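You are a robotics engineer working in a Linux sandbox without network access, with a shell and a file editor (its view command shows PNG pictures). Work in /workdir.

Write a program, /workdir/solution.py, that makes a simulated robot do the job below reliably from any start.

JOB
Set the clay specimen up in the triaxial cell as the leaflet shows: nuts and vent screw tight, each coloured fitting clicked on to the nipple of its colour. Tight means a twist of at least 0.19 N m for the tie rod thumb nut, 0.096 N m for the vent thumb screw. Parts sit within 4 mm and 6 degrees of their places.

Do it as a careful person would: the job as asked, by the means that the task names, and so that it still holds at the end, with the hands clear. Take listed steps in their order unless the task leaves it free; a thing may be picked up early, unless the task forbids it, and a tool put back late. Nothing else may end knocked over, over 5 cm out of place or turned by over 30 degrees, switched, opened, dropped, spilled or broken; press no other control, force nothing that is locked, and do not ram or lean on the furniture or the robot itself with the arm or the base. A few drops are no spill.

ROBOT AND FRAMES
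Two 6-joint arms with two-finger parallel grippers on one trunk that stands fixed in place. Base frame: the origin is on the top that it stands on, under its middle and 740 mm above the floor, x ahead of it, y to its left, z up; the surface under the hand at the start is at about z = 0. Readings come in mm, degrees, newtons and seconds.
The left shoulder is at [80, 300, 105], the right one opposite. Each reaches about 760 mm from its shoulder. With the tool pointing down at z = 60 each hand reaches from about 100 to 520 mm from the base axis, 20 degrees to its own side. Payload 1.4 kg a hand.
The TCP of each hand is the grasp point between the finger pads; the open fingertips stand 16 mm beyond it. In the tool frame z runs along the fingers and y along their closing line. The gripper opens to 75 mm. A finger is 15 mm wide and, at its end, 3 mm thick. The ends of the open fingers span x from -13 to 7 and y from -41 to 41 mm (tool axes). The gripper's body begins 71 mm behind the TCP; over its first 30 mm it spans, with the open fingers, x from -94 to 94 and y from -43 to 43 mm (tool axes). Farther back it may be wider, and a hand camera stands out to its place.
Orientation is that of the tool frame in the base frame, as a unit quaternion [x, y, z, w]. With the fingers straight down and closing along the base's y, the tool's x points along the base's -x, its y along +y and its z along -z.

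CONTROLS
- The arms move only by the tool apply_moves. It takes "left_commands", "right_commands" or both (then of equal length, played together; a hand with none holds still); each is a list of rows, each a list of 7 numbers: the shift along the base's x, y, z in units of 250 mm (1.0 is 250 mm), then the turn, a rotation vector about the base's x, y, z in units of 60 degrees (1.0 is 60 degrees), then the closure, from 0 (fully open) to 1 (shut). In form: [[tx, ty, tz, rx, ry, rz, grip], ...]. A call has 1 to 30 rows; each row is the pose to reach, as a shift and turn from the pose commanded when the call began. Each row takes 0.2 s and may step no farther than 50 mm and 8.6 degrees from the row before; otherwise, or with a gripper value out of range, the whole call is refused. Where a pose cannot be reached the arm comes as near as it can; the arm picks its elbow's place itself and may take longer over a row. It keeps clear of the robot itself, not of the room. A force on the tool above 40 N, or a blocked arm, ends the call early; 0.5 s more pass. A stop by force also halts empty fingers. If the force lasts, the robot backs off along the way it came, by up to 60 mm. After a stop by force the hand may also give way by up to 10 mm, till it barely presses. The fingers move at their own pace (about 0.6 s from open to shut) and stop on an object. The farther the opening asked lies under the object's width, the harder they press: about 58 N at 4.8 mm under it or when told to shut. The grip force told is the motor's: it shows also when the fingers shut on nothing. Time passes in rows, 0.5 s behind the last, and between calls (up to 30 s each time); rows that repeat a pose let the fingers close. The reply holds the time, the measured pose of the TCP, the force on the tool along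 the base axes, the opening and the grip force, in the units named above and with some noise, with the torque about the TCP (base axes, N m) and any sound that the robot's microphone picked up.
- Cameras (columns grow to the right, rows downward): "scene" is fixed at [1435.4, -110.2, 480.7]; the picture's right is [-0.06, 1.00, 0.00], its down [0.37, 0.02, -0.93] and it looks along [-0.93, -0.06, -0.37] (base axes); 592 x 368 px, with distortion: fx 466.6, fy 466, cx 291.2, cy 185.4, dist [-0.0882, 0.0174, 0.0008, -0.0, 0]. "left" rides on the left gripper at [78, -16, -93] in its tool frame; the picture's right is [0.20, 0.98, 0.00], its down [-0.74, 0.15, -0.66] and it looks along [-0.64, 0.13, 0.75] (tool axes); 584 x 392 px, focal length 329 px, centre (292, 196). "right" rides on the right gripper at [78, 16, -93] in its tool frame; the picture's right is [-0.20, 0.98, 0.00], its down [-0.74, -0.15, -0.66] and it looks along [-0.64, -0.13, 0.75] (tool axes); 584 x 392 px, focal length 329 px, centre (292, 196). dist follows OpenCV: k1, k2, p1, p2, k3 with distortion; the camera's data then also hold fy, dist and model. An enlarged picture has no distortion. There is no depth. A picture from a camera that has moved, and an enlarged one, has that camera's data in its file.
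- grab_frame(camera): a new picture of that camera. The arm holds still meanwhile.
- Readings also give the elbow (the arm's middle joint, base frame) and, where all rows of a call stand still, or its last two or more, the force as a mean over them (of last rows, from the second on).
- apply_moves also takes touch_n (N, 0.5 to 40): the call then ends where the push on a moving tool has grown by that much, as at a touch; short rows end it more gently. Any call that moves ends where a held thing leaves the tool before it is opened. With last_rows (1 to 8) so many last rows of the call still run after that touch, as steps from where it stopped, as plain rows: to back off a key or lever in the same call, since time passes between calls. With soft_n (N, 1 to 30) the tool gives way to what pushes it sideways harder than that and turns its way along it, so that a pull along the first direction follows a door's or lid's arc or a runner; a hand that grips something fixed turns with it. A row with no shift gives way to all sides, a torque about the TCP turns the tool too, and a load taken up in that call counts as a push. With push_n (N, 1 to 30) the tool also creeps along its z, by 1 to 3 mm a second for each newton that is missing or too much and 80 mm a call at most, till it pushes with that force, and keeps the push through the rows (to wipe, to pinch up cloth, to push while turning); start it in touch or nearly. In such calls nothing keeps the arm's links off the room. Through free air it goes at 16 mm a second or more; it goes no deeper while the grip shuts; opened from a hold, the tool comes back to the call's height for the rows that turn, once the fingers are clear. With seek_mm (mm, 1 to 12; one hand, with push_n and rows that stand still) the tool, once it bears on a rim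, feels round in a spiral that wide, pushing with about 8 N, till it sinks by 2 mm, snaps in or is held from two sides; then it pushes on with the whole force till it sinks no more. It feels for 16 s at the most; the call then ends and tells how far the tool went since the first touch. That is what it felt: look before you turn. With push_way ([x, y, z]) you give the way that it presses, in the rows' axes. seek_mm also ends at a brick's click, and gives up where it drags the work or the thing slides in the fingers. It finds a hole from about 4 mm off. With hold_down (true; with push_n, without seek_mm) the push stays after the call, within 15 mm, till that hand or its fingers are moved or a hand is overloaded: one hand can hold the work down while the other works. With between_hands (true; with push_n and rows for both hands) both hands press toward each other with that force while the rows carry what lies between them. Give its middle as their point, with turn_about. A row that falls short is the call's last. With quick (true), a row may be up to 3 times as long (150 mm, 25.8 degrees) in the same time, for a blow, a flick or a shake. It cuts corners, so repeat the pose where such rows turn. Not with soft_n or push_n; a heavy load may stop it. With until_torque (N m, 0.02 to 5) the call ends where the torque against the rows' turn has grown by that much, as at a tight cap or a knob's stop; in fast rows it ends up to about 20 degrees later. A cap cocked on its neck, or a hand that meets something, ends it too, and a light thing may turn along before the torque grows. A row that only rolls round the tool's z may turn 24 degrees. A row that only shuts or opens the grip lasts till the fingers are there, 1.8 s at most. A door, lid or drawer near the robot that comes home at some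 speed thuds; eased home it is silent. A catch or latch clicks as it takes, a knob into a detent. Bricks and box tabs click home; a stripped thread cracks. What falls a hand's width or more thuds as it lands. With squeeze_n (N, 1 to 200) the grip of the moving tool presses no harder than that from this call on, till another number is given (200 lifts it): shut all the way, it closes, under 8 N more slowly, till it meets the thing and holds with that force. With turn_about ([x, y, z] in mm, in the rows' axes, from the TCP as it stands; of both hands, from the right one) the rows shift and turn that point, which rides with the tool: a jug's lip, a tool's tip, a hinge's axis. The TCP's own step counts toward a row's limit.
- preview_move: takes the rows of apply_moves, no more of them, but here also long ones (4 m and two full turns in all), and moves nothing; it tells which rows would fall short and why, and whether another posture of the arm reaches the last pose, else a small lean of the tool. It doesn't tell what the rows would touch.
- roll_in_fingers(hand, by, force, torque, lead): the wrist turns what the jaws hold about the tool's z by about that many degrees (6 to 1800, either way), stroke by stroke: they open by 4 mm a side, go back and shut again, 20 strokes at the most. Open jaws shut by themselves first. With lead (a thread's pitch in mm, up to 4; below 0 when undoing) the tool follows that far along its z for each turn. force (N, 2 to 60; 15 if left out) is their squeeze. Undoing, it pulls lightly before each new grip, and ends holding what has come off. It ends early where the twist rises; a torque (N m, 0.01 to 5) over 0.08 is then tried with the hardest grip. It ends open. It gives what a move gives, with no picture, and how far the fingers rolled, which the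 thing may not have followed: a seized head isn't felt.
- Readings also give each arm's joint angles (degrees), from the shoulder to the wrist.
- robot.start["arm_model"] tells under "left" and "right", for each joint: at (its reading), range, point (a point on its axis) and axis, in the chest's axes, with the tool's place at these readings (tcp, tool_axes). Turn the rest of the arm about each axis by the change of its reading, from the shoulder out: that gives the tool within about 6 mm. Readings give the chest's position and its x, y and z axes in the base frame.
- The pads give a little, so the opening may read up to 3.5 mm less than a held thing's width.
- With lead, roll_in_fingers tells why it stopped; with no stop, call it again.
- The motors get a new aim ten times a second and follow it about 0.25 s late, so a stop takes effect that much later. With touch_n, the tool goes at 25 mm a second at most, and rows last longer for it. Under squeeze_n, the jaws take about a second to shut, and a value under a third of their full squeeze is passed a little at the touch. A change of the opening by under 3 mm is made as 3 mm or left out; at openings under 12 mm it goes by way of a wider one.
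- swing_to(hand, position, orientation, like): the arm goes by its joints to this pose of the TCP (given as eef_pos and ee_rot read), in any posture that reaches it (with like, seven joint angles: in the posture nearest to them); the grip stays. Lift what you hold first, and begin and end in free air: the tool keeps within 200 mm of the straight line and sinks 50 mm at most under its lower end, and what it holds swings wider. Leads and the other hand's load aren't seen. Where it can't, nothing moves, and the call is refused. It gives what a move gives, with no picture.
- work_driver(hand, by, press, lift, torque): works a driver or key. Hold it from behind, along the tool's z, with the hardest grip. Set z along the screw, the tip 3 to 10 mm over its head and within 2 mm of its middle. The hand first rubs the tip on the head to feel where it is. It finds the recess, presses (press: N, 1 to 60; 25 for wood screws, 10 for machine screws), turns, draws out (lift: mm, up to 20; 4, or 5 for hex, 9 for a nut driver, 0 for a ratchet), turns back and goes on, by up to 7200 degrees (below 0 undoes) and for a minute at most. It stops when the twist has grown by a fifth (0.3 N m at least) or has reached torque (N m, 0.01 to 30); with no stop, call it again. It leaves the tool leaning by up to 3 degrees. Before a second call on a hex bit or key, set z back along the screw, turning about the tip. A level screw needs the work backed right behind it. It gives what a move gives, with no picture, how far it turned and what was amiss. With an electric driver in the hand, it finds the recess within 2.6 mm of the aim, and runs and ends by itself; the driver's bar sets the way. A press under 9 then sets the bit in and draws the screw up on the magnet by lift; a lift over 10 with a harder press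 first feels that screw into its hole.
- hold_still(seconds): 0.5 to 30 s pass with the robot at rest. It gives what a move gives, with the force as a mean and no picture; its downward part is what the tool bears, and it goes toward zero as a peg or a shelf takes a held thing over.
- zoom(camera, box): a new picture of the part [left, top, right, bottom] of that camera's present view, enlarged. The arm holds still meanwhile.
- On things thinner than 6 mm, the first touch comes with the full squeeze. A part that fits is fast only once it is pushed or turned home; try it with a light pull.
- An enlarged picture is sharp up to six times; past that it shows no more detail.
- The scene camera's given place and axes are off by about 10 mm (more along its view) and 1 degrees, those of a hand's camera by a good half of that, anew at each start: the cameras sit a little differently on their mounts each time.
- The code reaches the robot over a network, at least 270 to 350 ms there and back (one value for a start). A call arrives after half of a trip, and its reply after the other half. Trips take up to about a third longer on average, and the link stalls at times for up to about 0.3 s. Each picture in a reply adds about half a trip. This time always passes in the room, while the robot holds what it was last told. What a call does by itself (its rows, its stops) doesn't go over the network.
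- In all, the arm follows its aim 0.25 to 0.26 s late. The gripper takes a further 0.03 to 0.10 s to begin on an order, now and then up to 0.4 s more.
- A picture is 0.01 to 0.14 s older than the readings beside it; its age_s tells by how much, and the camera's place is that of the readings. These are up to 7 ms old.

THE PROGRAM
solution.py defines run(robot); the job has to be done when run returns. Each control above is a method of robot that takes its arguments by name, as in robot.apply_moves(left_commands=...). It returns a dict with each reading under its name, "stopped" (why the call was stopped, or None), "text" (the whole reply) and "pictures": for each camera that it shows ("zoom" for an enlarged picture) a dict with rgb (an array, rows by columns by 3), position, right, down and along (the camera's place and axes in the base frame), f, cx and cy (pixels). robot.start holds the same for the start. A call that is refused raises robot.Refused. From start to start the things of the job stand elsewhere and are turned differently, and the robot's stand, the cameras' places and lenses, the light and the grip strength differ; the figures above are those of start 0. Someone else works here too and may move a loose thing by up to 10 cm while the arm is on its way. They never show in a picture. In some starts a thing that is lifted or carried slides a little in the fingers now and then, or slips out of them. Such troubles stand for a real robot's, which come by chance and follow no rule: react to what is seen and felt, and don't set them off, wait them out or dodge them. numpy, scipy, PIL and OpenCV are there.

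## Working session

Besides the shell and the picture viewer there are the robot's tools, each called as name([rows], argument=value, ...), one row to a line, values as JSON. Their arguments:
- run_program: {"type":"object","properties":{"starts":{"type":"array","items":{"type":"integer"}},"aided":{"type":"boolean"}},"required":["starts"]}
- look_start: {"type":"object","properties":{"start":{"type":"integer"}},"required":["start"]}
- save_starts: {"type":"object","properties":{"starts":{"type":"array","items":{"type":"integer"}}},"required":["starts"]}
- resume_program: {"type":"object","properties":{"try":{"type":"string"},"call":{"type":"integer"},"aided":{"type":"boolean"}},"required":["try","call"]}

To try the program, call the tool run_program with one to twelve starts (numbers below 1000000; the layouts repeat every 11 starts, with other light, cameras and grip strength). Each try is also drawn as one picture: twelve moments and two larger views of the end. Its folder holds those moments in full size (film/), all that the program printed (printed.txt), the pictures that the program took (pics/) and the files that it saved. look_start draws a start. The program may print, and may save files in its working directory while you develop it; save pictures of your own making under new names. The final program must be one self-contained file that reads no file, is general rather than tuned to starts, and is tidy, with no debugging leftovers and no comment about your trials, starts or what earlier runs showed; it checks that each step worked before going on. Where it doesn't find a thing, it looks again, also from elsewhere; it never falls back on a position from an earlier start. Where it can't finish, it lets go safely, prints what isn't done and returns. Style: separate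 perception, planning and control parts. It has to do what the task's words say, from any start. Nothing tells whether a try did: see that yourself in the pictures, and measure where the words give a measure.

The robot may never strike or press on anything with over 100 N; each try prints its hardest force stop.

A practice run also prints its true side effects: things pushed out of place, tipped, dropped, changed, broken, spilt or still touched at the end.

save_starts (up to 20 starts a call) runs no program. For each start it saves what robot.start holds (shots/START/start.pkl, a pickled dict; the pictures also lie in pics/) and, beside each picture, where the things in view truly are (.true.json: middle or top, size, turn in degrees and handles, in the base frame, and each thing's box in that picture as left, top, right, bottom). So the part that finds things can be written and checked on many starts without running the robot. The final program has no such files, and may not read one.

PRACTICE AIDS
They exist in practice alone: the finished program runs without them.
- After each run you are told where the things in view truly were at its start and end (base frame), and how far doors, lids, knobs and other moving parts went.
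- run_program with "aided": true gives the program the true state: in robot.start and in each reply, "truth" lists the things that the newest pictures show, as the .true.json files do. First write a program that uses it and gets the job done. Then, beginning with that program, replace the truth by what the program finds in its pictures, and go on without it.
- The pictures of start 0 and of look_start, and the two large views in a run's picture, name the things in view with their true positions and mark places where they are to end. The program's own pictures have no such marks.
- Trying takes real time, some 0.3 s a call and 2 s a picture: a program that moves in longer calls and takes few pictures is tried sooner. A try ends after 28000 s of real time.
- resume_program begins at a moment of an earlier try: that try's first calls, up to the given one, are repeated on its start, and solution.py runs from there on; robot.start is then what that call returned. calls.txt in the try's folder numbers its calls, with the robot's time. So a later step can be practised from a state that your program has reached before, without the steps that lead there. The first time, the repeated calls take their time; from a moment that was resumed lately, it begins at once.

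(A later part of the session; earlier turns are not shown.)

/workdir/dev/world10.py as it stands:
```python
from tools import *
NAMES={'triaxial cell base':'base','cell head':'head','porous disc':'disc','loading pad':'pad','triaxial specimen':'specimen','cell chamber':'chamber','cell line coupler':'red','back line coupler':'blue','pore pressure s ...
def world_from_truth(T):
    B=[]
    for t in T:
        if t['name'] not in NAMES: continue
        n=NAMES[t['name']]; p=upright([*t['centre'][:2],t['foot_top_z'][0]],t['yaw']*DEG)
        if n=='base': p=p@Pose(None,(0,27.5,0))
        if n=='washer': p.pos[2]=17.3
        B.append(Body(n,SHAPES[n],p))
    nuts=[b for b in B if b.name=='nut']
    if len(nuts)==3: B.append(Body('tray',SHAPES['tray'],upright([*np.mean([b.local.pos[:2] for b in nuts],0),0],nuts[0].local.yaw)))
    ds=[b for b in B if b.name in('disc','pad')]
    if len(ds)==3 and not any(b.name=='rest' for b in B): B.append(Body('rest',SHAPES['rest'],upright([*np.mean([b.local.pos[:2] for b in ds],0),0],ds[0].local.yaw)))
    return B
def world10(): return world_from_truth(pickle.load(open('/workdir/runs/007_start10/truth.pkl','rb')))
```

```bash
cd /workdir; cat dev/exp.py
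```

```text
import sys; sys.path.insert(0,'/workdir/dev')
from world10 import *
import time
def known_world(T):
    B=world_from_truth(T)
    for t in T:
        if t['name']=='leaflet': B.append(Body('leaflet',SHAPES['leaflet'],upright([*t['centre'][:2],0],t['yaw']*DEG)))
    B.append(Body('trunk',SHAPES['trunk'],Pose()))
    return B
def tool_at(p,az,tilt,g=(0,0,0),roll=0): return Pose(aim(az,tilt)@rot_z(roll*DEG),p)@Pose(None,-np.array(g,float))
class X:
    """experiments on start 10 with the known calibration"""
    def __init__(s,robot,st=10):
        s.robot=robot; K=pickle.load(open(f'/workdir/dev/known{st}.pkl','rb'))
        s.W=known_world(pickle.load(open('/workdir/runs/007_start10/truth.pkl','rb')))
        s.get('base').local=upright((409,-94.2,0),144.62*DEG)@Pose(None,(0,27.5,0))
        s.scene=Frame(Pose(*K['scene'])); s.arms={}; s.n=0
        for side in('left','right'):
            a=s.arms[side]=Arm(robot,side); a.model.adopt(K[side]['values']); a.model.covariance=K[side]['cov']; a.camera.local=Pose(*K[side]['mount']); a.locate()
        s.L,s.R=s.arms['left'],s.arms['right']; s.log=[]
    def get(s,name,i=0): return [b for b in s.W if b.name==name][i]
    def space(s,a,opening=None,**k):
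        return Space(a.model,[b for b in s.W if b is not a.load],a.opening if opening is None else opening,a.load and (a.load.shape,a.load.local),**k)
    def go(s,a,pose,margin=15,pace=35):
        a.model.trim=Pose(); a.locate()
        sp=s.space(a); q=a.postures([pose])[0]; g=sp.gap(a.posture,50),sp.gap(q,50); assert min(g)>1,g
        a.resync(); r=sp.route(a.posture,q,margin); ok=a.follow(r,pace,hold=1)
        if not ok: print('STOP go',a.stopped)
    def save(s,name,p,frame):
        cv2.imwrite(name+'.png',p['rgb'][:,:,::-1])
        s.log.append(dict(name=name,pic={k:v for k,v in p.items() if k!='rgb'},cam=(frame.pose.rot,frame.pose.pos),hands={k:(a.pose.rot,a.pose.pos,a.opening) for k,a in s.arms.items()}))
        pickle.dump(s.log,open('log.pkl','wb')); return View(p,Frame(frame.pose))
    def snap(s,name,a,P=None,half=40):
        if P is None: return s.save(name,s.robot.grab_frame(camera=a.side)['pictures'][a.side],a.camera)
        d=a.camera.pose.inverse()(P); u,v=d[:2]/d[2]*329+(292,196); h=min(329*half/d[2],291)
        u=np.clip(u,h,584-h); v=np.clip(v,h*.67,392-h*.67)
        return s.save(name,s.robot.zoom(camera=a.side,box=[u-h,v-h*.67,u+h,v+h*.67])['pictures']['zoom'],a.camera)
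    def zoom(s,name,P,half=110):
        d=s.scene.pose.inverse()(P); x=d[:2]/d[2]; r2=x@x; u,v=x*(1-.088*r2+.017*r2*r2)*466+(291,185); h=466*half/d[2]
        u=np.clip(u,h,592-h); v=np.clip(v,h*.62,368-h*.62)
        return s.save(name,s.robot.zoom(camera='scene',box=[u-h,v-h*.62,u+h,v+h*.62])['pictures']['zoom'],s.scene)
    def look(s,name,a,targets,P,half=50,doubt=spread((2,2,0),0),scene=True,held=spread((1.5,1.5,1.5),(2,2,0)),anchors=(),eye=None,hand=2.5):
        if isinstance(s.robot,Dry): return
        a.note(s.robot.hold_still(seconds=1.0)); a.model.trim=Pose(); a.locate()
        vs=[s.snap(name+'_h',a,P,half)]+([s.zoom(name+'_s',P,max(half*1.5,105))] if scene else [])
        vs[0].frame=a.camera; vs[0].screens=a.fingers
        if scene: vs[1].screens=[a.palm]
        if eye:
            vs.append(s.snap(name+'_e',eye,P,max(half*1.3,105))); vs[-1].frame=eye.camera; vs[-1].screens=[a.palm]+eye.fingers
        B=list(targets)+list(anchors)+([a.load] if a.load else [])
        free={a.hand:a.model.doubt(a.joints,a.factors)+spread(hand,.3),**{b:doubt for b in targets}}
        if eye: free[eye.hand]=spread(.4,.05)
        if a.load: free[a.load]=held
        f=Fit([(vs[0],B)]+[(v,B+a.fingers) for v in vs[1:]],free,s.W)
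        if anchors: f.scan(a.hand,free[a.hand],1500)
        if a.load: f.scan(a.load,held)
        for b in targets: f.scan(b,doubt)
        f.refine((6,4,3,2,2)); d=f.drift().reshape(-1,6)/[1,1,1,DEG,DEG,DEG]
        for fr,dd in zip(f.frames,d): print('  look',name,getattr(fr,'name','hand'),dd,'sd',np.sqrt(np.diag(f.covariance(fr)))[:3],['%.2f/%d'%f.support(fr if isinstance(fr,Body) else (list(anchors)+[None])[0],v) for v in vs])
        a.believe()
        if eye: eye.believe()
        for v,(_,bb),t in zip(vs,f.sights,'hse'): cv2.imwrite(f'{name}_{t}o.png',draw(v,bb,s.W))
        return f
    def hold(s,a,b):
        b.attach(a.hand); a.load=b
    def drop(s,a):
        a.load.attach(None); a.load=None
    def keep(s,name):
        r=s.robot; clock=r.hold_still(seconds=.5).get('clock'); s.robot=None
        for a in s.arms.values(): a.robot=None
        pickle.dump(s,open(name+'.pkl','wb')); s.wake(r); print('kept',name,'at clock',clock)
    def wake(s,r):
        s.robot=r
        for a in s.arms.values(): a.robot=r
        return s
    def show(s,a,tag='',want=None):
        lag=a.lag
        print(tag,'pos',a.pose.pos,'' if want is None else f'err {a.pose.pos-want.pos} {turn_of(a.pose.rot@want.rot.T)/DEG}','lag',lag,'F',a.force,'T',a.torque,'w',a.opening,a.squeeze,a.stopped or '')
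class Dry:
    """kinematic stand-in for the robot"""
    class Refused(Exception): pass
    def __init__(s,st=10):
        s.start=pickle.load(open(f'/workdir/shots/{st}/start.pkl','rb')); s.r=dict(s.start); s.rows=0; s.calls=0
    def apply_moves(s,**k):
        s.calls+=1
        for side in('left','right'):
            rows=k.get(side+'_commands')
            if not rows: continue
            R=np.array(rows); s.rows+=len(R); assert len(R)<=30
            prev=np.zeros(7)
            for r in R:
                assert norm(r[:3]-prev[:3])*250<=50*(3 if k.get('quick') else 1),'step'; assert norm(turn_of(rot_of(r[3:6]*60*DEG)@rot_of(prev[3:6]*60*DEG).T))/DEG<=8.6*(3 if k.get('quick') else 1),'turn'; prev=r
            s.r[side+'_eef_pos']=np.array(s.r[side+'_eef_pos'])+R[-1,:3]*250
            s.r[side+'_ee_rot']=(Rotation.from_rotvec(R[-1,3:6]*60*DEG)*Rotation.from_quat(s.r[side+'_ee_rot'])).as_quat()
            s.r[side+'_gripper_width']=75*(1-R[-1,6])
            q=solve_joints(side,Pose(Rotation.from_quat(s.r[side+'_ee_rot']).as_matrix(),s.r[side+'_eef_pos']))
            if q is not None: s.r[side+'_joint angles']=np.insert(q,2,0)
        return dict(s.r,stopped=None,text='')
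    def swing_to(s,hand,position,orientation,like=None):
        s.r[hand+'_eef_pos']=np.array(position); s.r[hand+'_ee_rot']=np.array(orientation); return dict(s.r,stopped=None,text='')
    def hold_still(s,**k): return dict(s.r,stopped=None,text='')
    def grab_frame(s,camera): return s.start
    def zoom(s,camera,box): return dict(pictures=dict(zoom=s.start['pictures'][camera]))
def best_az(x,a,p,tilt,g,opening,lifts=(0,),load=None,skip=(),azs=range(-180,180,5),off=0,by_hand=(),cap=25):
    res=[]; sp=Space(a.model,[b for b in x.W if b not in skip],opening,load,by_hand=by_hand)
    for az in azs:
        qs=[a.model.solve(tool_at(p+UP*h+off*heading((az+90)*DEG),az,tilt,g)) for h in lifts]; room=min(map(a.model.room,qs))
        if room>3:
            gap=min(sp.gap(q,cap) for q in qs); res.append((gap/cap+min(room,20)/40-max(abs(q[5]) for q in qs)/600,az,gap,room))
    r=max(res); print('  best az',np.round(r,2)); return r[1]
def pick(x,a,b,h,tilt,g,opening,squeeze=200,up=40,az=None,off=0,half=45,back=0,lift=None,weight=0):
    if az is None: az=best_az(x,a,b.pose.pos+UP*h,tilt,g,opening,(0,up),skip=[b],off=off,by_hand=[None])
    tool=lambda: tool_at(b.pose.pos+UP*h+off*heading((az+90)*DEG),az,tilt,g)
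    d=UP*up-back*heading(az*DEG)
    a.grip(opening); x.go(a,tool().shifted(d)); x.look(f'pick{b.name[:4]}{x.n}',a,[b],b.pose.pos+UP*h*.7,half); x.n+=1
    a.line(tool().shifted(d*.6),10); a.line(tool(),8); a.settle(tool()); x.show(a,'at '+b.name,tool())
    a.grip(0,squeeze,hold=6); x.show(a,'gripped',tool()); x.hold(a,b)
    b.local.pos[1]=round(b.local.pos[1]/42)*42
    a.weight=weight; T=a.pose.shifted(UP*(lift or up)); a.line(T,10,hold=2); x.show(a,'lifted',T)
    return az
def hover_for(a,goal):
    """tool pose that puts the load at goal (keeping the load's present yaw)"""
    return upright(goal,a.load.pose.yaw)@a.load.local.inverse()
def sounds(a): return [l for l in a.text.split('\n') if not l.startswith(('left_','right_','chest','clock','left j','right j','stops so'))]

def foot(a): return a.load.local.pos
def insert(x,a,spot,sink=3.0,name='',yaw=None,up=5,spiral=True):
    """lower the load's foot through spot (the entry point)"""
    T=lambda h: upright(spot+UP*h,a.load.pose.yaw if yaw is None else yaw)@a.load.local.inverse()
    G=T(0); P=foot(a); z=lambda: a.load.pose.pos[2]-spot[2]
    a.line(G.shifted(UP*up),6); a.settle(G.shifted(UP*up),P,0.5,3)
    h=up; tr=[]
    while z()>-sink and h>-sink-4:
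        h-=1; a.steer(G.shifted(UP*h),P); tr.append(np.round(a.load.pose.pos-spot,1).tolist())
    print(' insert',name,tr)
    if z()>-sink+1 and spiral:
        here=G.shifted(UP*z()); a.bias[:]=0; a.press(here,P,(0,0,-3.5)); print('  pressed',a.load.pose.pos-spot)
        for k in range(6):
            if z()<-sink: break
            rows=[a.aim_for(a.postures([here.shifted((2+k+i/10)*heading(i*2*np.pi/10))])[0]) for i in range(10)]
            a.play(rows); print('  spiral',k,a.load.pose.pos-spot)
    return z()<-sink+1,G

def restore(robot,path):
    x=pickle.load(open('/workdir/runs/'+path+'.pkl','rb')).wake(robot); x.log=[]
    K=pickle.load(open('/workdir/dev/known10.pkl','rb'))
    for a in x.arms.values():
        if len(a.model.values)!=33 or not hasattr(a.model,'elbow_limit'):
            a.model=ArmModel(a.side); a.model.adopt(K[a.side]['values']); a.model.covariance=K[a.side]['cov']; a.camera.local=Pose(*K[a.side]['mount']); a.locate()
        if isinstance(robot,Dry):
            T=tool_pose(a.side,a.aim); robot.r.update({a.side+'_eef_pos':T.pos,a.side+'_ee_rot':Rotation.from_matrix(T.rot).as_quat(),a.side+'_joint angles':np.insert(a.aim,2,0),a.side+'_gripper_width':a.opening})
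    return x
def lowest(rot,opening=0):
    pts=np.vstack([np.vstack(FINGERS[s].corners)+(0,s*opening/2,0) for s in FINGERS]); return pts[(pts@rot.T)[:,2].argmin()]
def set_down(x,a,goal,force=3,opening=None,name='',yaw=None,up=6):
    G=upright(goal,a.load.pose.yaw if yaw is None else yaw)@a.load.local.inverse(); P=foot(a); b=a.load
    a.line(G.shifted(UP*up),6); a.settle(G.shifted(UP*up),P,.7,3); tr=[]
    for h in np.arange(up-1.5,-3,-1.5): a.steer(G.shifted(UP*h),P); tr.append(np.round(b.pose.pos-goal,1).tolist())
    print(' down',name,tr); w=a.weight
    a.bias[:]=0; a.press(G,P,(0,0,-force)); print('   pressed',b.pose.pos-goal,'lean',b.pose.lean/DEG)
    a.weight=0; a.press(G,P,(0,0,0)); print('   eased',b.pose.pos-goal)
    a.grip(opening); x.drop(a); x.show(a,'open',G); b.local=upright(goal,b.local.yaw)

def tip_pose(rot,p): return Pose(rot,p-rot@lowest(rot))
def best_tip(x,a,pts,skip=(),verbose=True):
    sp=Space(a.model,x.W,0,by_hand=skip); res=[]
    az0=bearing(pts[0]-arm_root(a.side))/DEG
    for az in az0+np.arange(-20,21,10):
        for tilt in range(35,71,4):
            for roll in (-100,-85,-70,-55,-40,0,40,55,70,85,100):
                R=aim(az,tilt)@rot_z(roll*DEG); qs=[a.model.solve(tip_pose(R,p)) for p in pts]; room=min(map(a.model.room,qs))
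                if room>0:
                    gap=min(sp.gap(q,8) for q in qs)
                    if gap>2: res.append((min(room,25)+gap,az,tilt,roll,room,gap))
    res.sort(reverse=True)
    if verbose: print(np.round(res[:3],1))
    return res and aim(res[0][1],res[0][2])@rot_z(res[0][3]*DEG)
def hook_pose(corner,az,depth=6,tilt=55,roll=-90):
    R=aim(az,tilt)@rot_z(roll*DEG); P=np.array([6.2,0,15.4]); low=lowest(R); 
    T=Pose(R,(0,0,0)); f=heading(az*DEG); tip=R@P; z=(R@low)[2]
    pos=corner+f*depth-tip; pos[2]=-z
    return Pose(R,pos)
def why(x,a,T,opening=None,limit=10):
    q=a.model.solve(T); out=[("room",round(float(a.model.room(q)),1))]
    if q is None: return out
    for b in x.W:
        if b is a.load: continue
        sp=Space(a.model,[b],a.opening if opening is None else opening,a.load and (a.load.shape,a.load.local)); movers=sp.movers
        for k,m in enumerate(movers):
            sp.movers=[(m[0],m[1],[None])]; g=sp.hand_gap(T,limit)
            if g<limit: out.append((b.name,['f+','f-','palm','load'][k],round(float(g),1)))
        sp.movers=[]; g=sp.gap(q,limit)
        if g<limit-.01: out.append((b.name,'links',round(float(g),1)))
    out.append(('palm z',round(T(PALMS[a.side].skin)[:,2].min(),1)))
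    return out
def best_turn(x,a,goal,lifts=(0,15),by_load=(None,),yaws=None,by_hand=(),cap=20):
    sp=x.space(a,by_load=by_load,by_hand=by_hand); res=[]
    for yaw in (np.arange(0,360,3) if yaws is None else yaws)*DEG:
        qs=[a.model.solve(upright(goal+UP*h,yaw)@a.load.local.inverse()) for h in lifts]; room=min(map(a.model.room,qs))
        if room>2:
            gap=min(sp.gap(q,cap) for q in qs); res.append((gap/cap+min(room,20)/40-max(abs(q[5]) for q in qs)/600,yaw,gap,room))
    r=max(res); print('  best turn',np.round(r,2),'az',bearing((upright(goal,r[1])@a.load.local.inverse()).axis)/DEG); return r[1]
def hover(a,goal,yaw): return upright(goal,yaw)@a.load.local.inverse()
def pad_pose(p,az,tilt,roll,opening=75):
    sgn=1 if roll<0 else -1
    R=aim(az,tilt)@rot_z(roll*DEG); P=np.array([6.2,sgn*(opening/2-.36),15.4]); pos=p-R@P; pos[2]=p[2]-(R@lowest(R,opening))[2]
    return Pose(R,pos),P
def peg_pose(a,p,az,lean):
    """tool pose with the held ram's lowest point at height p[2], its axis over p at z=8"""
    L=a.load.local; t0=np.arccos(-(L.rot[2,2]))/DEG
    R=aim(az,t0+lean); ax=R@L.rot[:,2]; foot_=R@L.pos
    z=p[2]+6*np.sqrt(1-ax[2]**2); s=(8-z)/ax[2]
    pos=np.r_[p[:2]-(foot_+s*ax)[:2],z-foot_[2]]
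    return Pose(R,pos)
def end_pose(B,d,tilt,z=1.5,op=75):
    R=aim(B.yaw/DEG-180,tilt); P=np.array([6.2,0,15.4]); p=B((100-d,0,0)); pos=p-R@P; pos[2]=z-(R@lowest(R,op))[2]; return Pose(R,pos)
def end_tilt(a,B,d=14,room=9):
    return next((t for t in range(14,48,1) if a.model.room(a.model.solve(end_pose(B,d,t)))>room),47)
CORNER=np.array([6.2,0,15.4])
def corner_g(tilt,up): return CORNER-up*np.array([np.sin(tilt*DEG),0,np.cos(tilt*DEG)])
def gap_az(x): return wrap(x.get('base').pose.yaw+(-90+120+180)*DEG)/DEG
def yaw_for(a,az):
    """load yaw that gives the hand's closing line the heading az+90"""
    y=a.load.local.inverse().rot[:,1]; return (az+90)*DEG-bearing(y)
def stack(x,a,seat,anchors,name,rise=10,opening=44,force=2):
    base=x.get('base'); az=gap_az(x); f=heading(az*DEG); C=base.pose((0,0,seat)); b=a.load
    G=lambda: hover(a,C,yaw_for(a,az)); P=foot(a)
    print(why(x,a,G().shifted(UP*rise),limit=6))
    x.go(a,G().shifted(UP*rise-85*f),12,30); a.settle(G().shifted(UP*rise-85*f),P,1,2)
    x.look(name+'0',a,[],C-45*f,95,anchors=anchors,held=spread((1.5,.5,1.5),(2,6,0))); P=foot(a); print('  held',b.local.pos,b.pose.lean/DEG)
    T=G().shifted(UP*rise-85*f); a.settle(T,(-60,0,-60),.7,2); tr=[]
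    for d in (80,72,64,56,48,40,32,24,16,8,0):
        T0,T=T,G().shifted(UP*rise-d*f); a.steer(T,(-60,0,-60),.4,T0); tr.append([d,round((a.pose((-60,0,-60))-T((-60,0,-60)))@heading((az+90)*DEG),1),round(float(np.abs(a.lag[2:]).max()),1)])
    print('   in',np.array(tr).T[1:])
    x.look(name+'1',a,[],C,60,anchors=anchors,held=spread((1,.5,1),(2,3,0))); print('  held',b.local.pos,b.pose.lean/DEG)
    set_down(x,a,C,force,opening,name,yaw_for(a,az),up=6); x.zoom(name+'2',C); x.snap(name+'2h',a)
    T=T0=a.pose; tr=[]
    for u,d in ((3,2),(6,5),(9,9),(12,15),(15,22),(18,30),(18,40),(18,50)):
        T1=T.shifted(UP*u-d*f); a.steer(T1,P,.4,T0); T0=T1; tr.append([round((a.pose(P)-T1(P))@heading((az+90)*DEG),1),round((a.pose(P)-T1(P))[2],1),round(float(np.abs(a.lag[2:]).max()),1)])
    print('   out',np.array(tr).T); a.line(T.shifted(UP*20-110*f),12)
    x.look(name+'3',a,[b],C,70,anchors=anchors,doubt=spread((2,2,.3),(.3,.3,0))); print('  off',b.pose.pos-C)

def eye_pose(x,e,target,dist=350):
    res=[]; sp=x.space(e); M=e.camera.local
    for b in range(70,135,5):
        for tilt in range(20,50,4):
            R=aim(b+180,tilt); el=(tilt-50-12)*DEG
            cam=target+dist*(heading(b*DEG)*np.cos(el)-UP*np.sin(el)*.6); T=Pose(R,cam-R@M.pos); q=e.model.solve(T); room=e.model.room(q)
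            if room>5 and sp.gap(q,40)>30: res.append((min(room,15)/15-abs(b-95)/40-abs(tilt-34)/30,b,tilt,T))
    r=max(res,key=lambda r:r[0]); print('eye',r[:3],r[3].pos); return r[3]
def post_eye(x,e,target,anchors):
    e.grip(75); x.go(e,eye_pose(x,e,target),20,35)
    if isinstance(x.robot,Dry): return
    e.note(x.robot.hold_still(seconds=2)); v=x.snap('eye',e); v.frame=e.camera; v.screens=e.fingers
    w=x.snap('eye2',e,target,115); w.frame=e.camera; w.screens=e.fingers
    free={e.hand:e.model.doubt(e.joints,e.factors)+spread(3,.3)}
    f=Fit([(v,anchors),(w,anchors)],free,x.W); f.scan(e.hand,free[e.hand],1500); f.refine((6,4,3,2,2)); e.believe()
    print('eye',f.drift()/[1,1,1,DEG,DEG,DEG],np.sqrt(np.diag(f.covariance(e.hand)))[:3],f.support()); cv2.imwrite('eye_o.png',draw(v,anchors,x.W))
COST=np.array([1.0,2.0,1.3,.35,.35,.2])
def steer6(a,pose,point,last=None,lever=(10,10,30),wz=.4,gain=.6,move=True):
    ref=last or pose
    miss=np.r_[ref(point)-a.pose(point),turn_of(ref.rot@a.pose.rot.T)]
    J=levers(a.side,a.posture,point).T*np.array([1000,1000,1000,1,1,1])[:,None]*DEG
    w=np.r_[1,1,wz,lever]; A=J*w[:,None]
    a.bias=np.clip(a.bias+gain*np.linalg.solve(A.T@A+np.diag(COST**2),A.T@(w*miss)),-2,2)
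    return a.play(a.paced([a.aim_for(a.postures([pose])[0])],10))
def err6(a,T,P): return np.r_[a.pose(P)-T(P),turn_of(a.pose.rot@T.rot.T)/DEG].round(1)
def in_hand(x,a,name,held=spread(2,(3,5,2)),half=80):
    if isinstance(x.robot,Dry): return
    b=a.load; v=x.snap(name,a,b.pose(b.shape.middle),half); v.frame=a.camera; v.screens=a.fingers
    f=Fit([(v,[b])],{b:held},[]); f.scan(b,held,1500); f.refine((6,4,3,2,2)); print('  in hand',name,f.drift()/[1,1,1,DEG,DEG,DEG],'%.2f/%d'%f.support())
def onto(x,a,spot,az,anchors,name,depth=5,eye=None):
    """thread the held ring on to a rod whose top is at spot"""
    G=lambda h: hover(a,spot+UP*h,yaw_for(a,az)); L=(8,8,3)
    x.go(a,G(14),12,30); in_hand(x,a,name+'i',spread((2,2,2),(3,6,0)),30); P=foot(a); T0=a.pose
    for h in (10,8,8): steer6(a,G(h),P,T0,L); T0=G(h)
    x.look(name,a,[],spot+UP*5,45,anchors=anchors,held=spread(.5,(1,2,0)),eye=eye); P=foot(a); T0=G(8); tr=[]
    for h in (7,6,5,4,3,2,1,0,-1,-2,-3,-4,-5,-6,-7,-8)[:depth+8]: steer6(a,G(h),P,T0,L,wz=.4 if h>1 else 0); T0=G(h); tr.append((a.pose(P)-spot).round(1))
    print(np.array(tr).T); return G
def arc(a,centre,az0,az1,tilt,g,force=0,step=6,hold=2,**k):
    n=int(abs(az1-az0)/step)+1; aims=[]; a.bias[:]=0
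    for az in np.linspace(az0,az1,n+1)[1:]:
        q=a.postures([tool_at(centre,az,tilt,g)])[0]; a.push=levers(a.side,q,g)@np.r_[0,0,-force,0,0,0]; aims.append(a.aim_for(q))
    rows=a.paced(aims,5.5*step); return a.play(rows+rows[-1:]*hold,**k)
def state(a,g,centre):
    y=a.pose.rot[:,1]; return np.r_[a.pose(g)-centre,wrap(bearing(y)-np.pi/2)/DEG,np.arccos(-a.pose.rot[2,2])/DEG].round(1),a.lag.round(1),a.torque[2],a.force[2],a.opening,a.stopped or '',sounds(a)
def stroke_rows(a,c,hi,lo,tilt,g,shut,wide,step):
    def turn(p,q):
        n=int(np.ceil(abs(q-p)/step)); return [a.aim_for(a.postures([tool_at(c,az,tilt,g)])[0]) for az in np.linspace(p,q,n+1)[1:]]
    cw,back=turn(hi,lo),turn(lo,hi); s,w=1-shut/75,1-wide/75
    rows=[back[-1]]+cw+[cw[-1]]+[cw[-1]]+back+[back[-1]]
    return rows,[s]*(len(cw)+2)+[w]*(len(back)+2)
def part_z(x,e,n,name,P,half=45):
    v=x.snap(name,e,P,half); v.frame=e.camera; v.screens=x.R.fingers+e.fingers
    if isinstance(x.robot,Dry): return
    c=spread((.3,.3,2),0); f=Fit([(v,[n])],{n:c},x.W); f.scan(n,c); f.refine(); print('  part',n.pose.pos,'%.2f/%d'%f.support())
```

run_program(starts=[14,15,16,17,18,19,20,21], aided=true)

```text
start 14: the program ran to its end; ended at 70 s after 54 calls; force stops 0; side effects: none; picture: runs/061_start14/film.png
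truly, at the start (base frame, mm): triaxial cell base middle [413.0, -122.0, 99.0], turned 147.0 degrees; porous disc middle [773.0, -315.0, 20.0], turned 117.0 degrees; porous disc middle [741.0, -253.0, 20.0], turned 117.0 degrees; triaxial specimen middle [631.0, -25.0, 38.0], turned 157.0 degrees; loading pad middle [710.0, -190.0, 24.0], turned 117.0 degrees; cell chamber middle [556.0, -274.0, 71.0], turned 143.0 degrees; cell head middle [644.0, -413.0, 18.0], turned 136.0 degrees; tie rod washer middle [306.0, 62.0, 19.0], turned 145.0 degrees; tie rod washer middle [257.0, 97.0, 19.0], turned 145.0 degrees; tie rod washer middle [208.0, 132.0, 19.0], turned 145.0 degrees; loading ram middle [117.0, 111.0, 53.0], turned 145.0 degrees; tie rod thumb nut middle [265.0, 5.0, 16.0], turned 145.0 degrees; tie rod thumb nut middle [216.0, 40.0, 16.0], turned 145.0 degrees; tie rod thumb nut middle [167.0, 75.0, 16.0], turned 145.0 degrees; vent thumb screw middle [158.0, 168.0, 35.0], turned 145.0 degrees; cell line coupler middle [350.0, 212.0, 17.0], turned 169.0 degrees
truly, at the end (base frame, mm): triaxial cell base middle [413.0, -122.0, 99.0], turned 147.0 degrees; porous disc middle [773.0, -315.0, 20.0], turned 117.0 degrees; porous disc middle [741.0, -253.0, 20.0], turned 117.0 degrees; triaxial specimen middle [631.0, -25.0, 38.0], turned 157.0 degrees; loading pad middle [710.0, -190.0, 24.0], turned 117.0 degrees; cell chamber middle [556.0, -274.0, 71.0], turned 143.0 degrees; cell head middle [644.0, -413.0, 18.0], turned 136.0 degrees; tie rod washer middle [306.0, 62.0, 19.0], turned 145.0 degrees; tie rod washer middle [257.0, 97.0, 19.0], turned 145.0 degrees; tie rod washer middle [208.0, 132.0, 19.0], turned 145.0 degrees; loading ram middle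 [117.0, 111.0, 53.0], turned 145.0 degrees; tie rod thumb nut middle [265.0, 5.0, 16.0], turned 145.0 degrees; tie rod thumb nut middle [216.0, 40.0, 16.0], turned 145.0 degrees; tie rod thumb nut middle [167.0, 75.0, 16.0], turned 145.0 degrees; vent thumb screw middle [158.0, 168.0, 35.0], turned 145.0 degrees; cell line coupler middle [350.0, 212.0, 17.0], turned 169.0 degrees
['base', 'disc', 'disc', 'specimen', 'pad', 'chamber', 'head', 'washer', 'washer', 'washer', 'ram', 'nut', 'nut', 'nut', 'vent screw', 'red', 'tray', 'rest', 'trunk']
left 13
0 [ 34.  38.  53.  73.  57. -97.] 2 None
1 [ 70.  16.  76.  61. 114.  73.] 4 None
2 [38.  7. 87. 56. 69.  3.] 2 None
3 [ 68.   8.  88.  56. 113.   1.] 2 None
4 [ 41.  18.  85.  47.  70. -64.] 3 None
5 [ 50.  19.  63.  74.  90. -36.] 2 None
right 7
0 [ 34. -13.  95.  74.  93.  42.] 4 None
1 [ -7. -21. 113.  67.  60. -87.] 2 None
2 [ 60. -14. 106.  68. 120.  88.] 4 None
3 [ 25. -17. 100.  73.  89. -36.] 2 None
4 [ 60. -18. 111.  67. 120.  53.] 2 None
5 [ 37. -33. 119.  59.  96.  44.] 2 None
real 59.563406229019165 cpu 2.288737573 1798539889.2067196

start 15: the program ran to its end; ended at 66 s after 51 calls; force stops 0; side effects: none; picture: runs/061_start15/film.png
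truly, at the start (base frame, mm): triaxial cell base middle [431.0, -95.0, 99.0], turned 152.0 degrees; porous disc middle [746.0, -243.0, 20.0], turned 140.0 degrees; porous disc middle [692.0, -198.0, 20.0], turned 140.0 degrees; triaxial specimen middle [602.0, -16.0, 38.0], turned 128.0 degrees; loading pad middle [639.0, -153.0, 24.0], turned 140.0 degrees; cell chamber middle [578.0, -234.0, 71.0], turned 144.0 degrees; cell head middle [640.0, -374.0, 18.0], turned 136.0 degrees; tie rod washer middle [296.0, 60.0, 19.0], turned 162.0 degrees; loading ram middle [101.0, 49.0, 53.0], turned 162.0 degrees; tie rod thumb nut middle [274.0, -7.0, 16.0], turned 162.0 degrees; tie rod thumb nut middle [217.0, 11.0, 16.0], turned 162.0 degrees; tie rod thumb nut middle [160.0, 30.0, 16.0], turned 162.0 degrees; vent thumb screw middle [123.0, 116.0, 35.0], turned 162.0 degrees; cell line coupler middle [336.0, 165.0, 17.0], turned 133.0 degrees; back line coupler middle [461.0, 92.0, 17.0], turned 145.0 degrees; pore pressure sensor middle [421.0, 190.0, 25.0], turned 106.0 degrees
truly, at the end (base frame, mm): triaxial cell base middle [431.0, -95.0, 99.0], turned 152.0 degrees; porous disc middle [746.0, -243.0, 20.0], turned 140.0 degrees; porous disc middle [692.0, -198.0, 20.0], turned 140.0 degrees; triaxial specimen middle [602.0, -16.0, 38.0], turned 128.0 degrees; loading pad middle [639.0, -153.0, 24.0], turned 140.0 degrees; cell chamber middle [578.0, -234.0, 71.0], turned 144.0 degrees; cell head middle [640.0, -374.0, 18.0], turned 136.0 degrees; tie rod washer middle [296.0, 60.0, 19.0], turned 162.0 degrees; loading ram middle [101.0, 49.0, 53.0], turned 162.0 degrees; tie rod thumb nut middle [274.0, -7.0, 16.0], turned 162.0 degrees; tie rod thumb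 nut middle [217.0, 11.0, 16.0], turned 162.0 degrees; tie rod thumb nut middle [160.0, 30.0, 16.0], turned 162.0 degrees; vent thumb screw middle [123.0, 116.0, 35.0], turned 162.0 degrees; cell line coupler middle [336.0, 165.0, 17.0], turned 133.0 degrees; back line coupler middle [461.0, 92.0, 17.0], turned 145.0 degrees; pore pressure sensor middle [421.0, 190.0, 25.0], turned 106.0 degrees
['base', 'disc', 'disc', 'specimen', 'pad', 'chamber', 'head', 'washer', 'ram', 'nut', 'nut', 'nut', 'vent screw', 'red', 'blue', 'yellow', 'washer', 'washer', 'tray', 'rest', 'trunk']
left 14
0 [ 31.  37.  54.  73.  57. -62.] 2 None
1 [ 67.  14.  78.  61. 115.  74.] 4 None
2 [ 65.   6.  90.  56. 113.   2.] 2 None
3 [ 29.   8.  88.  56.  66. -73.] 2 None
4 [35.  5. 89. 56. 69.  3.] 2 None
5 [ 30.  36.  57.  72.  57. -98.] 2 None
right 11
0 [35. -7. 91. 73. 93. 41.] 4 None
1 [ -1. -16. 110.  63.  62. -83.] 2 None
2 [ 58. -10. 102.  65. 119.  84.] 2 None
3 [ 56. -18. 111.  63. 118.  12.] 3 None
5 [ 45.  -7. 111.  48. 113.  36.] 3 None
real 61.54254961013794 cpu 3.110420312 1798539904.3812857

start 16: the program ran to its end; ended at 66 s after 54 calls; force stops 0; side effects: none; picture: runs/061_start16/film.png
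truly, at the start (base frame, mm): triaxial cell base middle [421.0, -128.0, 99.0], turned 131.0 degrees; porous disc middle [762.0, -256.0, 20.0], turned 133.0 degrees; porous disc middle [714.0, -205.0, 20.0], turned 133.0 degrees; triaxial specimen middle [589.0, 15.0, 38.0], turned 127.0 degrees; loading pad middle [667.0, -154.0, 24.0], turned 133.0 degrees; cell chamber middle [569.0, -240.0, 71.0], turned 134.0 degrees; cell head middle [663.0, -366.0, 18.0], turned 135.0 degrees; tie rod washer middle [317.0, 29.0, 19.0], turned 144.0 degrees; tie rod washer middle [268.0, 65.0, 19.0], turned 144.0 degrees; loading ram middle [128.0, 81.0, 53.0], turned 144.0 degrees; tie rod thumb nut middle [275.0, -27.0, 16.0], turned 144.0 degrees; tie rod thumb nut middle [227.0, 8.0, 16.0], turned 144.0 degrees; tie rod thumb nut middle [178.0, 44.0, 16.0], turned 144.0 degrees; vent thumb screw middle [170.0, 137.0, 35.0], turned 144.0 degrees; cell line coupler middle [444.0, 171.0, 17.0], turned 120.0 degrees; back line coupler middle [428.0, 120.0, 17.0], turned 149.0 degrees
truly, at the end (base frame, mm): triaxial cell base middle [421.0, -128.0, 99.0], turned 131.0 degrees; porous disc middle [762.0, -256.0, 20.0], turned 133.0 degrees; porous disc middle [714.0, -205.0, 20.0], turned 133.0 degrees; triaxial specimen middle [589.0, 15.0, 38.0], turned 127.0 degrees; loading pad middle [667.0, -154.0, 24.0], turned 133.0 degrees; cell chamber middle [569.0, -240.0, 71.0], turned 134.0 degrees; cell head middle [663.0, -366.0, 18.0], turned 135.0 degrees; tie rod washer middle [317.0, 29.0, 19.0], turned 144.0 degrees; tie rod washer middle [268.0, 65.0, 19.0], turned 144.0 degrees; loading ram middle [128.0, 81.0, 53.0], turned 144.0 degrees; tie rod thumb nut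 middle [275.0, -27.0, 16.0], turned 144.0 degrees; tie rod thumb nut middle [227.0, 8.0, 16.0], turned 144.0 degrees; tie rod thumb nut middle [178.0, 44.0, 16.0], turned 144.0 degrees; vent thumb screw middle [170.0, 137.0, 35.0], turned 144.0 degrees; cell line coupler middle [444.0, 171.0, 17.0], turned 120.0 degrees; back line coupler middle [428.0, 120.0, 17.0], turned 149.0 degrees
['base', 'disc', 'disc', 'specimen', 'pad', 'chamber', 'head', 'washer', 'washer', 'ram', 'nut', 'nut', 'nut', 'vent screw', 'red', 'blue', 'washer', 'tray', 'rest', 'trunk']
left 11
0 [ 50.  21.  60.  75.  90. -36.] 2 None
1 [ 70.  18.  73.  61. 114.  73.] 2 None
2 [ 33.  11.  84.  57.  66. -72.] 2 None
3 [38.  8. 86. 56. 69.  3.] 2 None
4 [ 67.  10.  86.  56. 113.   1.] 2 None
5 [56.  3. 92. 49. 93. 39.] 2 None
right 7
0 [ 32. -12.  95.  74.  93.  42.] 4 None
1 [ -7. -20. 112.  67.  60. -87.] 2 None
2 [ 58. -14. 105.  67. 120.  87.] 3 None
3 [ 24. -17.  99.  73.  90. -36.] 2 None
4 [ 59. -18. 110.  67. 120.  53.] 2 None
5 [ 35. -32. 118.  59.  96.  43.] 2 None
real 56.97354698181152 cpu 1.787767419 1798539902.7233217

start 17: the program ran to its end; ended at 64 s after 54 calls; force stops 0; side effects: none; picture: runs/061_start17/film.png
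truly, at the start (base frame, mm): triaxial cell base middle [417.0, -126.0, 99.0], turned 128.0 degrees; porous disc middle [762.0, -222.0, 20.0], turned 134.0 degrees; porous disc middle [713.0, -172.0, 20.0], turned 134.0 degrees; triaxial specimen middle [569.0, -25.0, 38.0], turned 160.0 degrees; loading pad middle [664.0, -122.0, 24.0], turned 134.0 degrees; cell chamber middle [468.0, -302.0, 71.0], turned 129.0 degrees; cell head middle [667.0, -357.0, 18.0], turned 128.0 degrees; loading ram middle [87.0, 52.0, 53.0], turned 143.0 degrees; tie rod thumb nut middle [233.0, -58.0, 16.0], turned 143.0 degrees; tie rod thumb nut middle [185.0, -22.0, 16.0], turned 143.0 degrees; tie rod thumb nut middle [137.0, 14.0, 16.0], turned 143.0 degrees; vent thumb screw middle [129.0, 108.0, 35.0], turned 143.0 degrees; cell line coupler middle [273.0, 183.0, 17.0], turned 134.0 degrees; back line coupler middle [400.0, 112.0, 17.0], turned 136.0 degrees; pore pressure sensor middle [362.0, 130.0, 25.0], turned 123.0 degrees; leaflet middle [386.0, -530.0, 133.0], turned 137.0 degrees
truly, at the end (base frame, mm): triaxial cell base middle [417.0, -126.0, 99.0], turned 128.0 degrees; porous disc middle [762.0, -222.0, 20.0], turned 134.0 degrees; porous disc middle [713.0, -172.0, 20.0], turned 134.0 degrees; triaxial specimen middle [569.0, -25.0, 38.0], turned 160.0 degrees; loading pad middle [664.0, -122.0, 24.0], turned 134.0 degrees; cell chamber middle [468.0, -302.0, 71.0], turned 129.0 degrees; cell head middle [667.0, -357.0, 18.0], turned 128.0 degrees; loading ram middle [87.0, 52.0, 53.0], turned 143.0 degrees; tie rod thumb nut middle [233.0, -58.0, 16.0], turned 143.0 degrees; tie rod thumb nut middle [185.0, -22.0, 16.0], turned 143.0 degrees; tie rod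 thumb nut middle [137.0, 14.0, 16.0], turned 143.0 degrees; vent thumb screw middle [129.0, 108.0, 35.0], turned 143.0 degrees; cell line coupler middle [273.0, 183.0, 17.0], turned 134.0 degrees; back line coupler middle [400.0, 112.0, 17.0], turned 136.0 degrees; pore pressure sensor middle [362.0, 130.0, 25.0], turned 123.0 degrees; fittings rack middle [182.0, 24.0, 19.0], turned 143.0 degrees
['base', 'disc', 'disc', 'specimen', 'pad', 'chamber', 'head', 'ram', 'nut', 'nut', 'nut', 'vent screw', 'red', 'blue', 'yellow', 'washer', 'washer', 'washer', 'tray', 'rest', 'leaflet', 'trunk']
left 11
0 [ 50.  20.  62.  74.  90. -36.] 2 None
1 [ 70.  17.  75.  61. 114.  73.] 2 None
2 [ 33.  10.  86.  56.  66. -72.] 2 None
3 [38.  7. 87. 56. 69.  3.] 2 None
4 [ 68.   9.  87.  56. 113.   1.] 2 None
5 [56.  2. 93. 49. 93. 39.] 2 None
right 7
0 [ 33. -13.  95.  74.  93.  42.] 3 None
1 [ 52.   7.  96.  68. 125.  73.] 2 None
2 [ 25. -17. 100.  73.  89. -36.] 4 None
3 [ 59. -14. 106.  68. 120.  88.] 2 None
4 [ 36. -33. 118.  59.  96.  43.] 2 None
5 [ 60. -18. 110.  67. 120.  53.] 2 None
real 57.10697841644287 cpu 1.825956831 1798539888.863949

start 18: the program ran to its end; ended at 68 s after 54 calls; force stops 0; side effects: none; picture: runs/061_start18/film.png
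truly, at the start (base frame, mm): triaxial cell base middle [396.0, -94.0, 99.0], turned 130.0 degrees; porous disc middle [800.0, -287.0, 20.0], turned 144.0 degrees; porous disc middle [743.0, -246.0, 20.0], turned 144.0 degrees; triaxial specimen middle [616.0, -8.0, 38.0], turned 105.0 degrees; loading pad middle [687.0, -205.0, 24.0], turned 144.0 degrees; cell chamber middle [530.0, -196.0, 71.0], turned 130.0 degrees; cell head middle [659.0, -379.0, 18.0], turned 158.0 degrees; loading ram middle [116.0, 144.0, 53.0], turned 143.0 degrees; tie rod thumb nut middle [261.0, 35.0, 16.0], turned 143.0 degrees; tie rod thumb nut middle [213.0, 71.0, 16.0], turned 143.0 degrees; tie rod thumb nut middle [165.0, 107.0, 16.0], turned 143.0 degrees; vent thumb screw middle [158.0, 200.0, 35.0], turned 143.0 degrees; cell line coupler middle [378.0, 212.0, 17.0], turned 168.0 degrees; back line coupler middle [458.0, 135.0, 17.0], turned 129.0 degrees; pore pressure sensor middle [414.0, 156.0, 25.0], turned 102.0 degrees; leaflet middle [440.0, -541.0, 133.0], turned 137.0 degrees
truly, at the end (base frame, mm): triaxial cell base middle [396.0, -94.0, 99.0], turned 130.0 degrees; porous disc middle [800.0, -287.0, 20.0], turned 144.0 degrees; porous disc middle [743.0, -246.0, 20.0], turned 144.0 degrees; triaxial specimen middle [616.0, -8.0, 38.0], turned 105.0 degrees; loading pad middle [687.0, -205.0, 24.0], turned 144.0 degrees; cell chamber middle [530.0, -196.0, 71.0], turned 130.0 degrees; cell head middle [659.0, -379.0, 18.0], turned 158.0 degrees; tie rod washer middle [303.0, 90.0, 19.0], turned 143.0 degrees; loading ram middle [116.0, 144.0, 53.0], turned 143.0 degrees; tie rod thumb nut middle [261.0, 35.0, 16.0], turned 143.0 degrees; tie rod thumb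 nut middle [213.0, 71.0, 16.0], turned 143.0 degrees; tie rod thumb nut middle [165.0, 107.0, 16.0], turned 143.0 degrees; vent thumb screw middle [158.0, 200.0, 35.0], turned 143.0 degrees; cell line coupler middle [378.0, 212.0, 17.0], turned 168.0 degrees; back line coupler middle [458.0, 135.0, 17.0], turned 129.0 degrees; pore pressure sensor middle [414.0, 156.0, 25.0], turned 102.0 degrees
['base', 'disc', 'disc', 'specimen', 'pad', 'chamber', 'head', 'ram', 'nut', 'nut', 'nut', 'vent screw', 'red', 'blue', 'yellow', 'washer', 'washer', 'washer', 'tray', 'rest', 'leaflet', 'trunk']
left 14
0 [ 33.  30.  65.  70.  57. -63.] 2 None
1 [ 72.   9.  84.  60. 115.  75.] 3 None
2 [ 69.   1.  96.  56. 114.   3.] 2 None
3 [37. -1. 95. 56. 68.  2.] 2 None
4 [ 32.  29.  68.  69.  57. -99.] 2 None
5 [55. 15. 67. 74. 92. 39.] 3 None
right 7
0 [ 39. -14.  96.  74.  93.  42.] 3 None
1 [ 58.   6.  96.  68. 125.  73.] 2 None
2 [ 30. -18. 100.  74.  89. -36.] 4 None
3 [ 65. -15. 106.  68. 120.  88.] 2 None
4 [ 42. -34. 119.  59.  96.  44.] 2 None
5 [ 66. -19. 111.  68. 120.  54.] 2 None
real 60.69963240623474 cpu 2.354303163 1798539889.298525

start 19: the program ran to its end; ended at 67 s after 54 calls; force stops 0; side effects: none; picture: runs/061_start19/film.png
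truly, at the start (base frame, mm): triaxial cell base middle [474.0, -62.0, 99.0], turned 146.0 degrees; porous disc middle [753.0, -283.0, 20.0], turned 108.0 degrees; porous disc middle [732.0, -216.0, 20.0], turned 108.0 degrees; triaxial specimen middle [621.0, -118.0, 38.0], turned 127.0 degrees; loading pad middle [710.0, -150.0, 24.0], turned 108.0 degrees; cell chamber middle [551.0, -231.0, 71.0], turned 127.0 degrees; cell head middle [614.0, -384.0, 18.0], turned 127.0 degrees; loading ram middle [124.0, 159.0, 53.0], turned 121.0 degrees; tie rod thumb nut middle [217.0, 3.0, 16.0], turned 121.0 degrees; tie rod thumb nut middle [186.0, 54.0, 16.0], turned 121.0 degrees; tie rod thumb nut middle [155.0, 106.0, 16.0], turned 121.0 degrees; vent thumb screw middle [184.0, 195.0, 35.0], turned 121.0 degrees; cell line coupler middle [431.0, 169.0, 17.0], turned 155.0 degrees; back line coupler middle [408.0, 122.0, 17.0], turned 147.0 degrees; pore pressure sensor middle [345.0, 168.0, 25.0], turned 110.0 degrees; leaflet middle [420.0, -516.0, 133.0], turned 130.0 degrees
truly, at the end (base frame, mm): triaxial cell base middle [474.0, -62.0, 99.0], turned 146.0 degrees; porous disc middle [753.0, -283.0, 20.0], turned 108.0 degrees; porous disc middle [732.0, -216.0, 20.0], turned 108.0 degrees; triaxial specimen middle [621.0, -118.0, 38.0], turned 127.0 degrees; loading pad middle [710.0, -150.0, 24.0], turned 108.0 degrees; cell chamber middle [551.0, -231.0, 71.0], turned 127.0 degrees; cell head middle [614.0, -384.0, 18.0], turned 127.0 degrees; tie rod washer middle [277.0, 39.0, 19.0], turned 121.0 degrees; tie rod washer middle [246.0, 90.0, 19.0], turned 121.0 degrees; loading ram middle [124.0, 159.0, 53.0], turned 121.0 degrees; tie rod thumb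 nut middle [217.0, 3.0, 16.0], turned 121.0 degrees; tie rod thumb nut middle [186.0, 54.0, 16.0], turned 121.0 degrees; tie rod thumb nut middle [155.0, 106.0, 16.0], turned 121.0 degrees; vent thumb screw middle [184.0, 195.0, 35.0], turned 121.0 degrees; cell line coupler middle [431.0, 169.0, 17.0], turned 155.0 degrees; back line coupler middle [408.0, 122.0, 17.0], turned 147.0 degrees
['base', 'disc', 'disc', 'specimen', 'pad', 'chamber', 'head', 'ram', 'nut', 'nut', 'nut', 'vent screw', 'red', 'blue', 'yellow', 'washer', 'washer', 'washer', 'tray', 'rest', 'leaflet', 'trunk']
left 12
0 [ 25.  38.  54.  73.  57. -97.] 2 None
1 [ 61.  16.  76.  61. 114.  74.] 4 None
2 [29.  6. 88. 56. 69.  3.] 2 None
3 [ 59.   8.  88.  56. 113.   1.] 2 None
4 [ 24.   9.  87.  56.  66. -72.] 2 None
5 [ 41.  18.  64.  74.  90. -36.] 2 None
right 11
0 [35.  4. 80. 72. 92. 40.] 3 None
1 [  6.  -7. 102.  59.  64. -78.] 3 None
2 [ 52.  -8. 104.  58. 116.   6.] 3 None
3 [ 54.  -0.  94.  61. 117.  79.] 2 None
4 [ 13. -10. 103.  58.  67.  -0.] 2 None
5 [ 29.  -0.  86.  71.  90. -36.] 2 None
real 59.51943278312683 cpu 2.446078354 1798539904.5292847

start 20: the program ran to its end; ended at 70 s after 54 calls; force stops 0; side effects: none; picture: runs/061_start20/film.png
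truly, at the start (base frame, mm): triaxial cell base middle [413.0, -98.0, 99.0], turned 143.0 degrees; porous disc middle [802.0, -278.0, 20.0], turned 129.0 degrees; porous disc middle [758.0, -223.0, 20.0], turned 129.0 degrees; triaxial specimen middle [641.0, -69.0, 38.0], turned 147.0 degrees; loading pad middle [714.0, -169.0, 24.0], turned 129.0 degrees; cell chamber middle [509.0, -277.0, 71.0], turned 97.0 degrees; cell head middle [656.0, -381.0, 18.0], turned 139.0 degrees; tie rod washer middle [286.0, 21.0, 19.0], turned 116.0 degrees; tie rod washer middle [259.0, 74.0, 19.0], turned 116.0 degrees; loading ram middle [142.0, 152.0, 53.0], turned 116.0 degrees; tie rod thumb nut middle [224.0, -11.0, 16.0], turned 116.0 degrees; tie rod thumb nut middle [197.0, 43.0, 16.0], turned 116.0 degrees; tie rod thumb nut middle [170.0, 97.0, 16.0], turned 116.0 degrees; vent thumb screw middle [205.0, 183.0, 35.0], turned 116.0 degrees; cell line coupler middle [342.0, 178.0, 17.0], turned 156.0 degrees; back line coupler middle [411.0, 121.0, 17.0], turned 103.0 degrees
truly, at the end (base frame, mm): triaxial cell base middle [413.0, -98.0, 99.0], turned 143.0 degrees; porous disc middle [802.0, -278.0, 20.0], turned 129.0 degrees; porous disc middle [758.0, -223.0, 20.0], turned 129.0 degrees; triaxial specimen middle [641.0, -69.0, 38.0], turned 147.0 degrees; loading pad middle [714.0, -169.0, 24.0], turned 129.0 degrees; cell chamber middle [509.0, -277.0, 71.0], turned 97.0 degrees; cell head middle [656.0, -381.0, 18.0], turned 139.0 degrees; tie rod washer middle [286.0, 21.0, 19.0], turned 116.0 degrees; tie rod washer middle [259.0, 74.0, 19.0], turned 116.0 degrees; loading ram middle [142.0, 152.0, 53.0], turned 116.0 degrees; tie rod thumb nut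 middle [224.0, -11.0, 16.0], turned 116.0 degrees; tie rod thumb nut middle [197.0, 43.0, 16.0], turned 116.0 degrees; tie rod thumb nut middle [170.0, 97.0, 16.0], turned 116.0 degrees; vent thumb screw middle [205.0, 183.0, 35.0], turned 116.0 degrees; cell line coupler middle [342.0, 178.0, 17.0], turned 156.0 degrees; back line coupler middle [411.0, 121.0, 17.0], turned 103.0 degrees
['base', 'disc', 'disc', 'specimen', 'pad', 'chamber', 'head', 'washer', 'washer', 'ram', 'nut', 'nut', 'nut', 'vent screw', 'red', 'blue', 'washer', 'tray', 'rest', 'trunk']
left 14
0 [ 32.  34.  59.  71.  57. -62.] 2 None
1 [ 70.  12.  81.  60. 115.  74.] 3 None
2 [ 67.   4.  92.  56. 114.   2.] 2 None
3 [ 30.   6.  91.  56.  66. -73.] 2 None
4 [54. 19. 61. 76. 92. 39.] 2 None
5 [ 32.  33.  62.  70.  57. -98.] 2 None
right 7
0 [ 36. -11.  94.  74.  93.  41.] 4 None
1 [ -2. -19. 112.  66.  61. -86.] 2 None
2 [ 61. -13. 105.  66. 120.  86.] 2 None
3 [ 28. -15.  98.  73.  90. -36.] 2 None
4 [ 62. -17. 109.  66. 120.  52.] 2 None
5 [ 39. -31. 118.  58.  96.  43.] 2 None
real 59.600642681121826 cpu 2.149586414 1798539888.5663478

start 21: the program ran to its end; ended at 75 s after 54 calls; force stops 0; side effects: none; picture: runs/061_start21/film.png
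truly, at the start (base frame, mm): triaxial cell base middle [409.0, -94.0, 99.0], turned 145.0 degrees; porous disc middle [815.0, -264.0, 20.0], turned 128.0 degrees; porous disc middle [772.0, -209.0, 20.0], turned 128.0 degrees; triaxial specimen middle [648.0, -73.0, 38.0], turned 166.0 degrees; loading pad middle [729.0, -154.0, 24.0], turned 128.0 degrees; cell chamber middle [545.0, -268.0, 71.0], turned 119.0 degrees; cell head middle [668.0, -375.0, 18.0], turned 141.0 degrees; tie rod washer middle [277.0, 10.0, 19.0], turned 121.0 degrees; tie rod washer middle [246.0, 61.0, 19.0], turned 121.0 degrees; tie rod washer middle [215.0, 112.0, 19.0], turned 121.0 degrees; loading ram middle [123.0, 129.0, 53.0], turned 121.0 degrees; tie rod thumb nut middle [217.0, -26.0, 16.0], turned 121.0 degrees; tie rod thumb nut middle [186.0, 25.0, 16.0], turned 121.0 degrees; tie rod thumb nut middle [155.0, 76.0, 16.0], turned 121.0 degrees; vent thumb screw middle [183.0, 166.0, 35.0], turned 121.0 degrees; cell line coupler middle [400.0, 222.0, 17.0], turned 120.0 degrees
truly, at the end (base frame, mm): triaxial cell base middle [409.0, -94.0, 99.0], turned 145.0 degrees; porous disc middle [815.0, -264.0, 20.0], turned 128.0 degrees; porous disc middle [772.0, -209.0, 20.0], turned 128.0 degrees; triaxial specimen middle [648.0, -73.0, 38.0], turned 166.0 degrees; loading pad middle [729.0, -154.0, 24.0], turned 128.0 degrees; cell chamber middle [545.0, -268.0, 71.0], turned 119.0 degrees; cell head middle [668.0, -375.0, 18.0], turned 141.0 degrees; tie rod washer middle [277.0, 10.0, 19.0], turned 121.0 degrees; tie rod washer middle [246.0, 61.0, 19.0], turned 121.0 degrees; tie rod washer middle [215.0, 112.0, 19.0], turned 121.0 degrees; loading ram middle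 [123.0, 129.0, 53.0], turned 121.0 degrees; tie rod thumb nut middle [217.0, -26.0, 16.0], turned 121.0 degrees; tie rod thumb nut middle [186.0, 25.0, 16.0], turned 121.0 degrees; tie rod thumb nut middle [155.0, 76.0, 16.0], turned 121.0 degrees; vent thumb screw middle [183.0, 166.0, 35.0], turned 121.0 degrees; cell line coupler middle [400.0, 222.0, 17.0], turned 120.0 degrees
['base', 'disc', 'disc', 'specimen', 'pad', 'chamber', 'head', 'washer', 'washer', 'washer', 'ram', 'nut', 'nut', 'nut', 'vent screw', 'red', 'tray', 'rest', 'trunk']
left 14
0 [ 32.  32.  61.  71.  57. -63.] 2 None
1 [ 70.  11.  82.  60. 115.  75.] 3 None
2 [ 68.   3.  93.  56. 114.   2.] 2 None
3 [ 30.   4.  92.  56.  66. -74.] 2 None
4 [54. 18. 63. 75. 92. 39.] 2 None
5 [ 31.  31.  64.  70.  57. -98.] 2 None
right 7
0 [ 37. -11.  94.  74.  93.  42.] 3 None
1 [ -2. -19. 112.  66.  61. -86.] 2 None
2 [ 62. -13. 105.  67. 120.  86.] 2 None
3 [ 29. -15.  99.  73.  90. -36.] 2 None
4 [ 63. -17. 110.  66. 120.  52.] 2 None
5 [ 40. -31. 118.  58.  96.  43.] 2 None
real 62.05560278892517 cpu 2.123423866 1798539901.9915433
```

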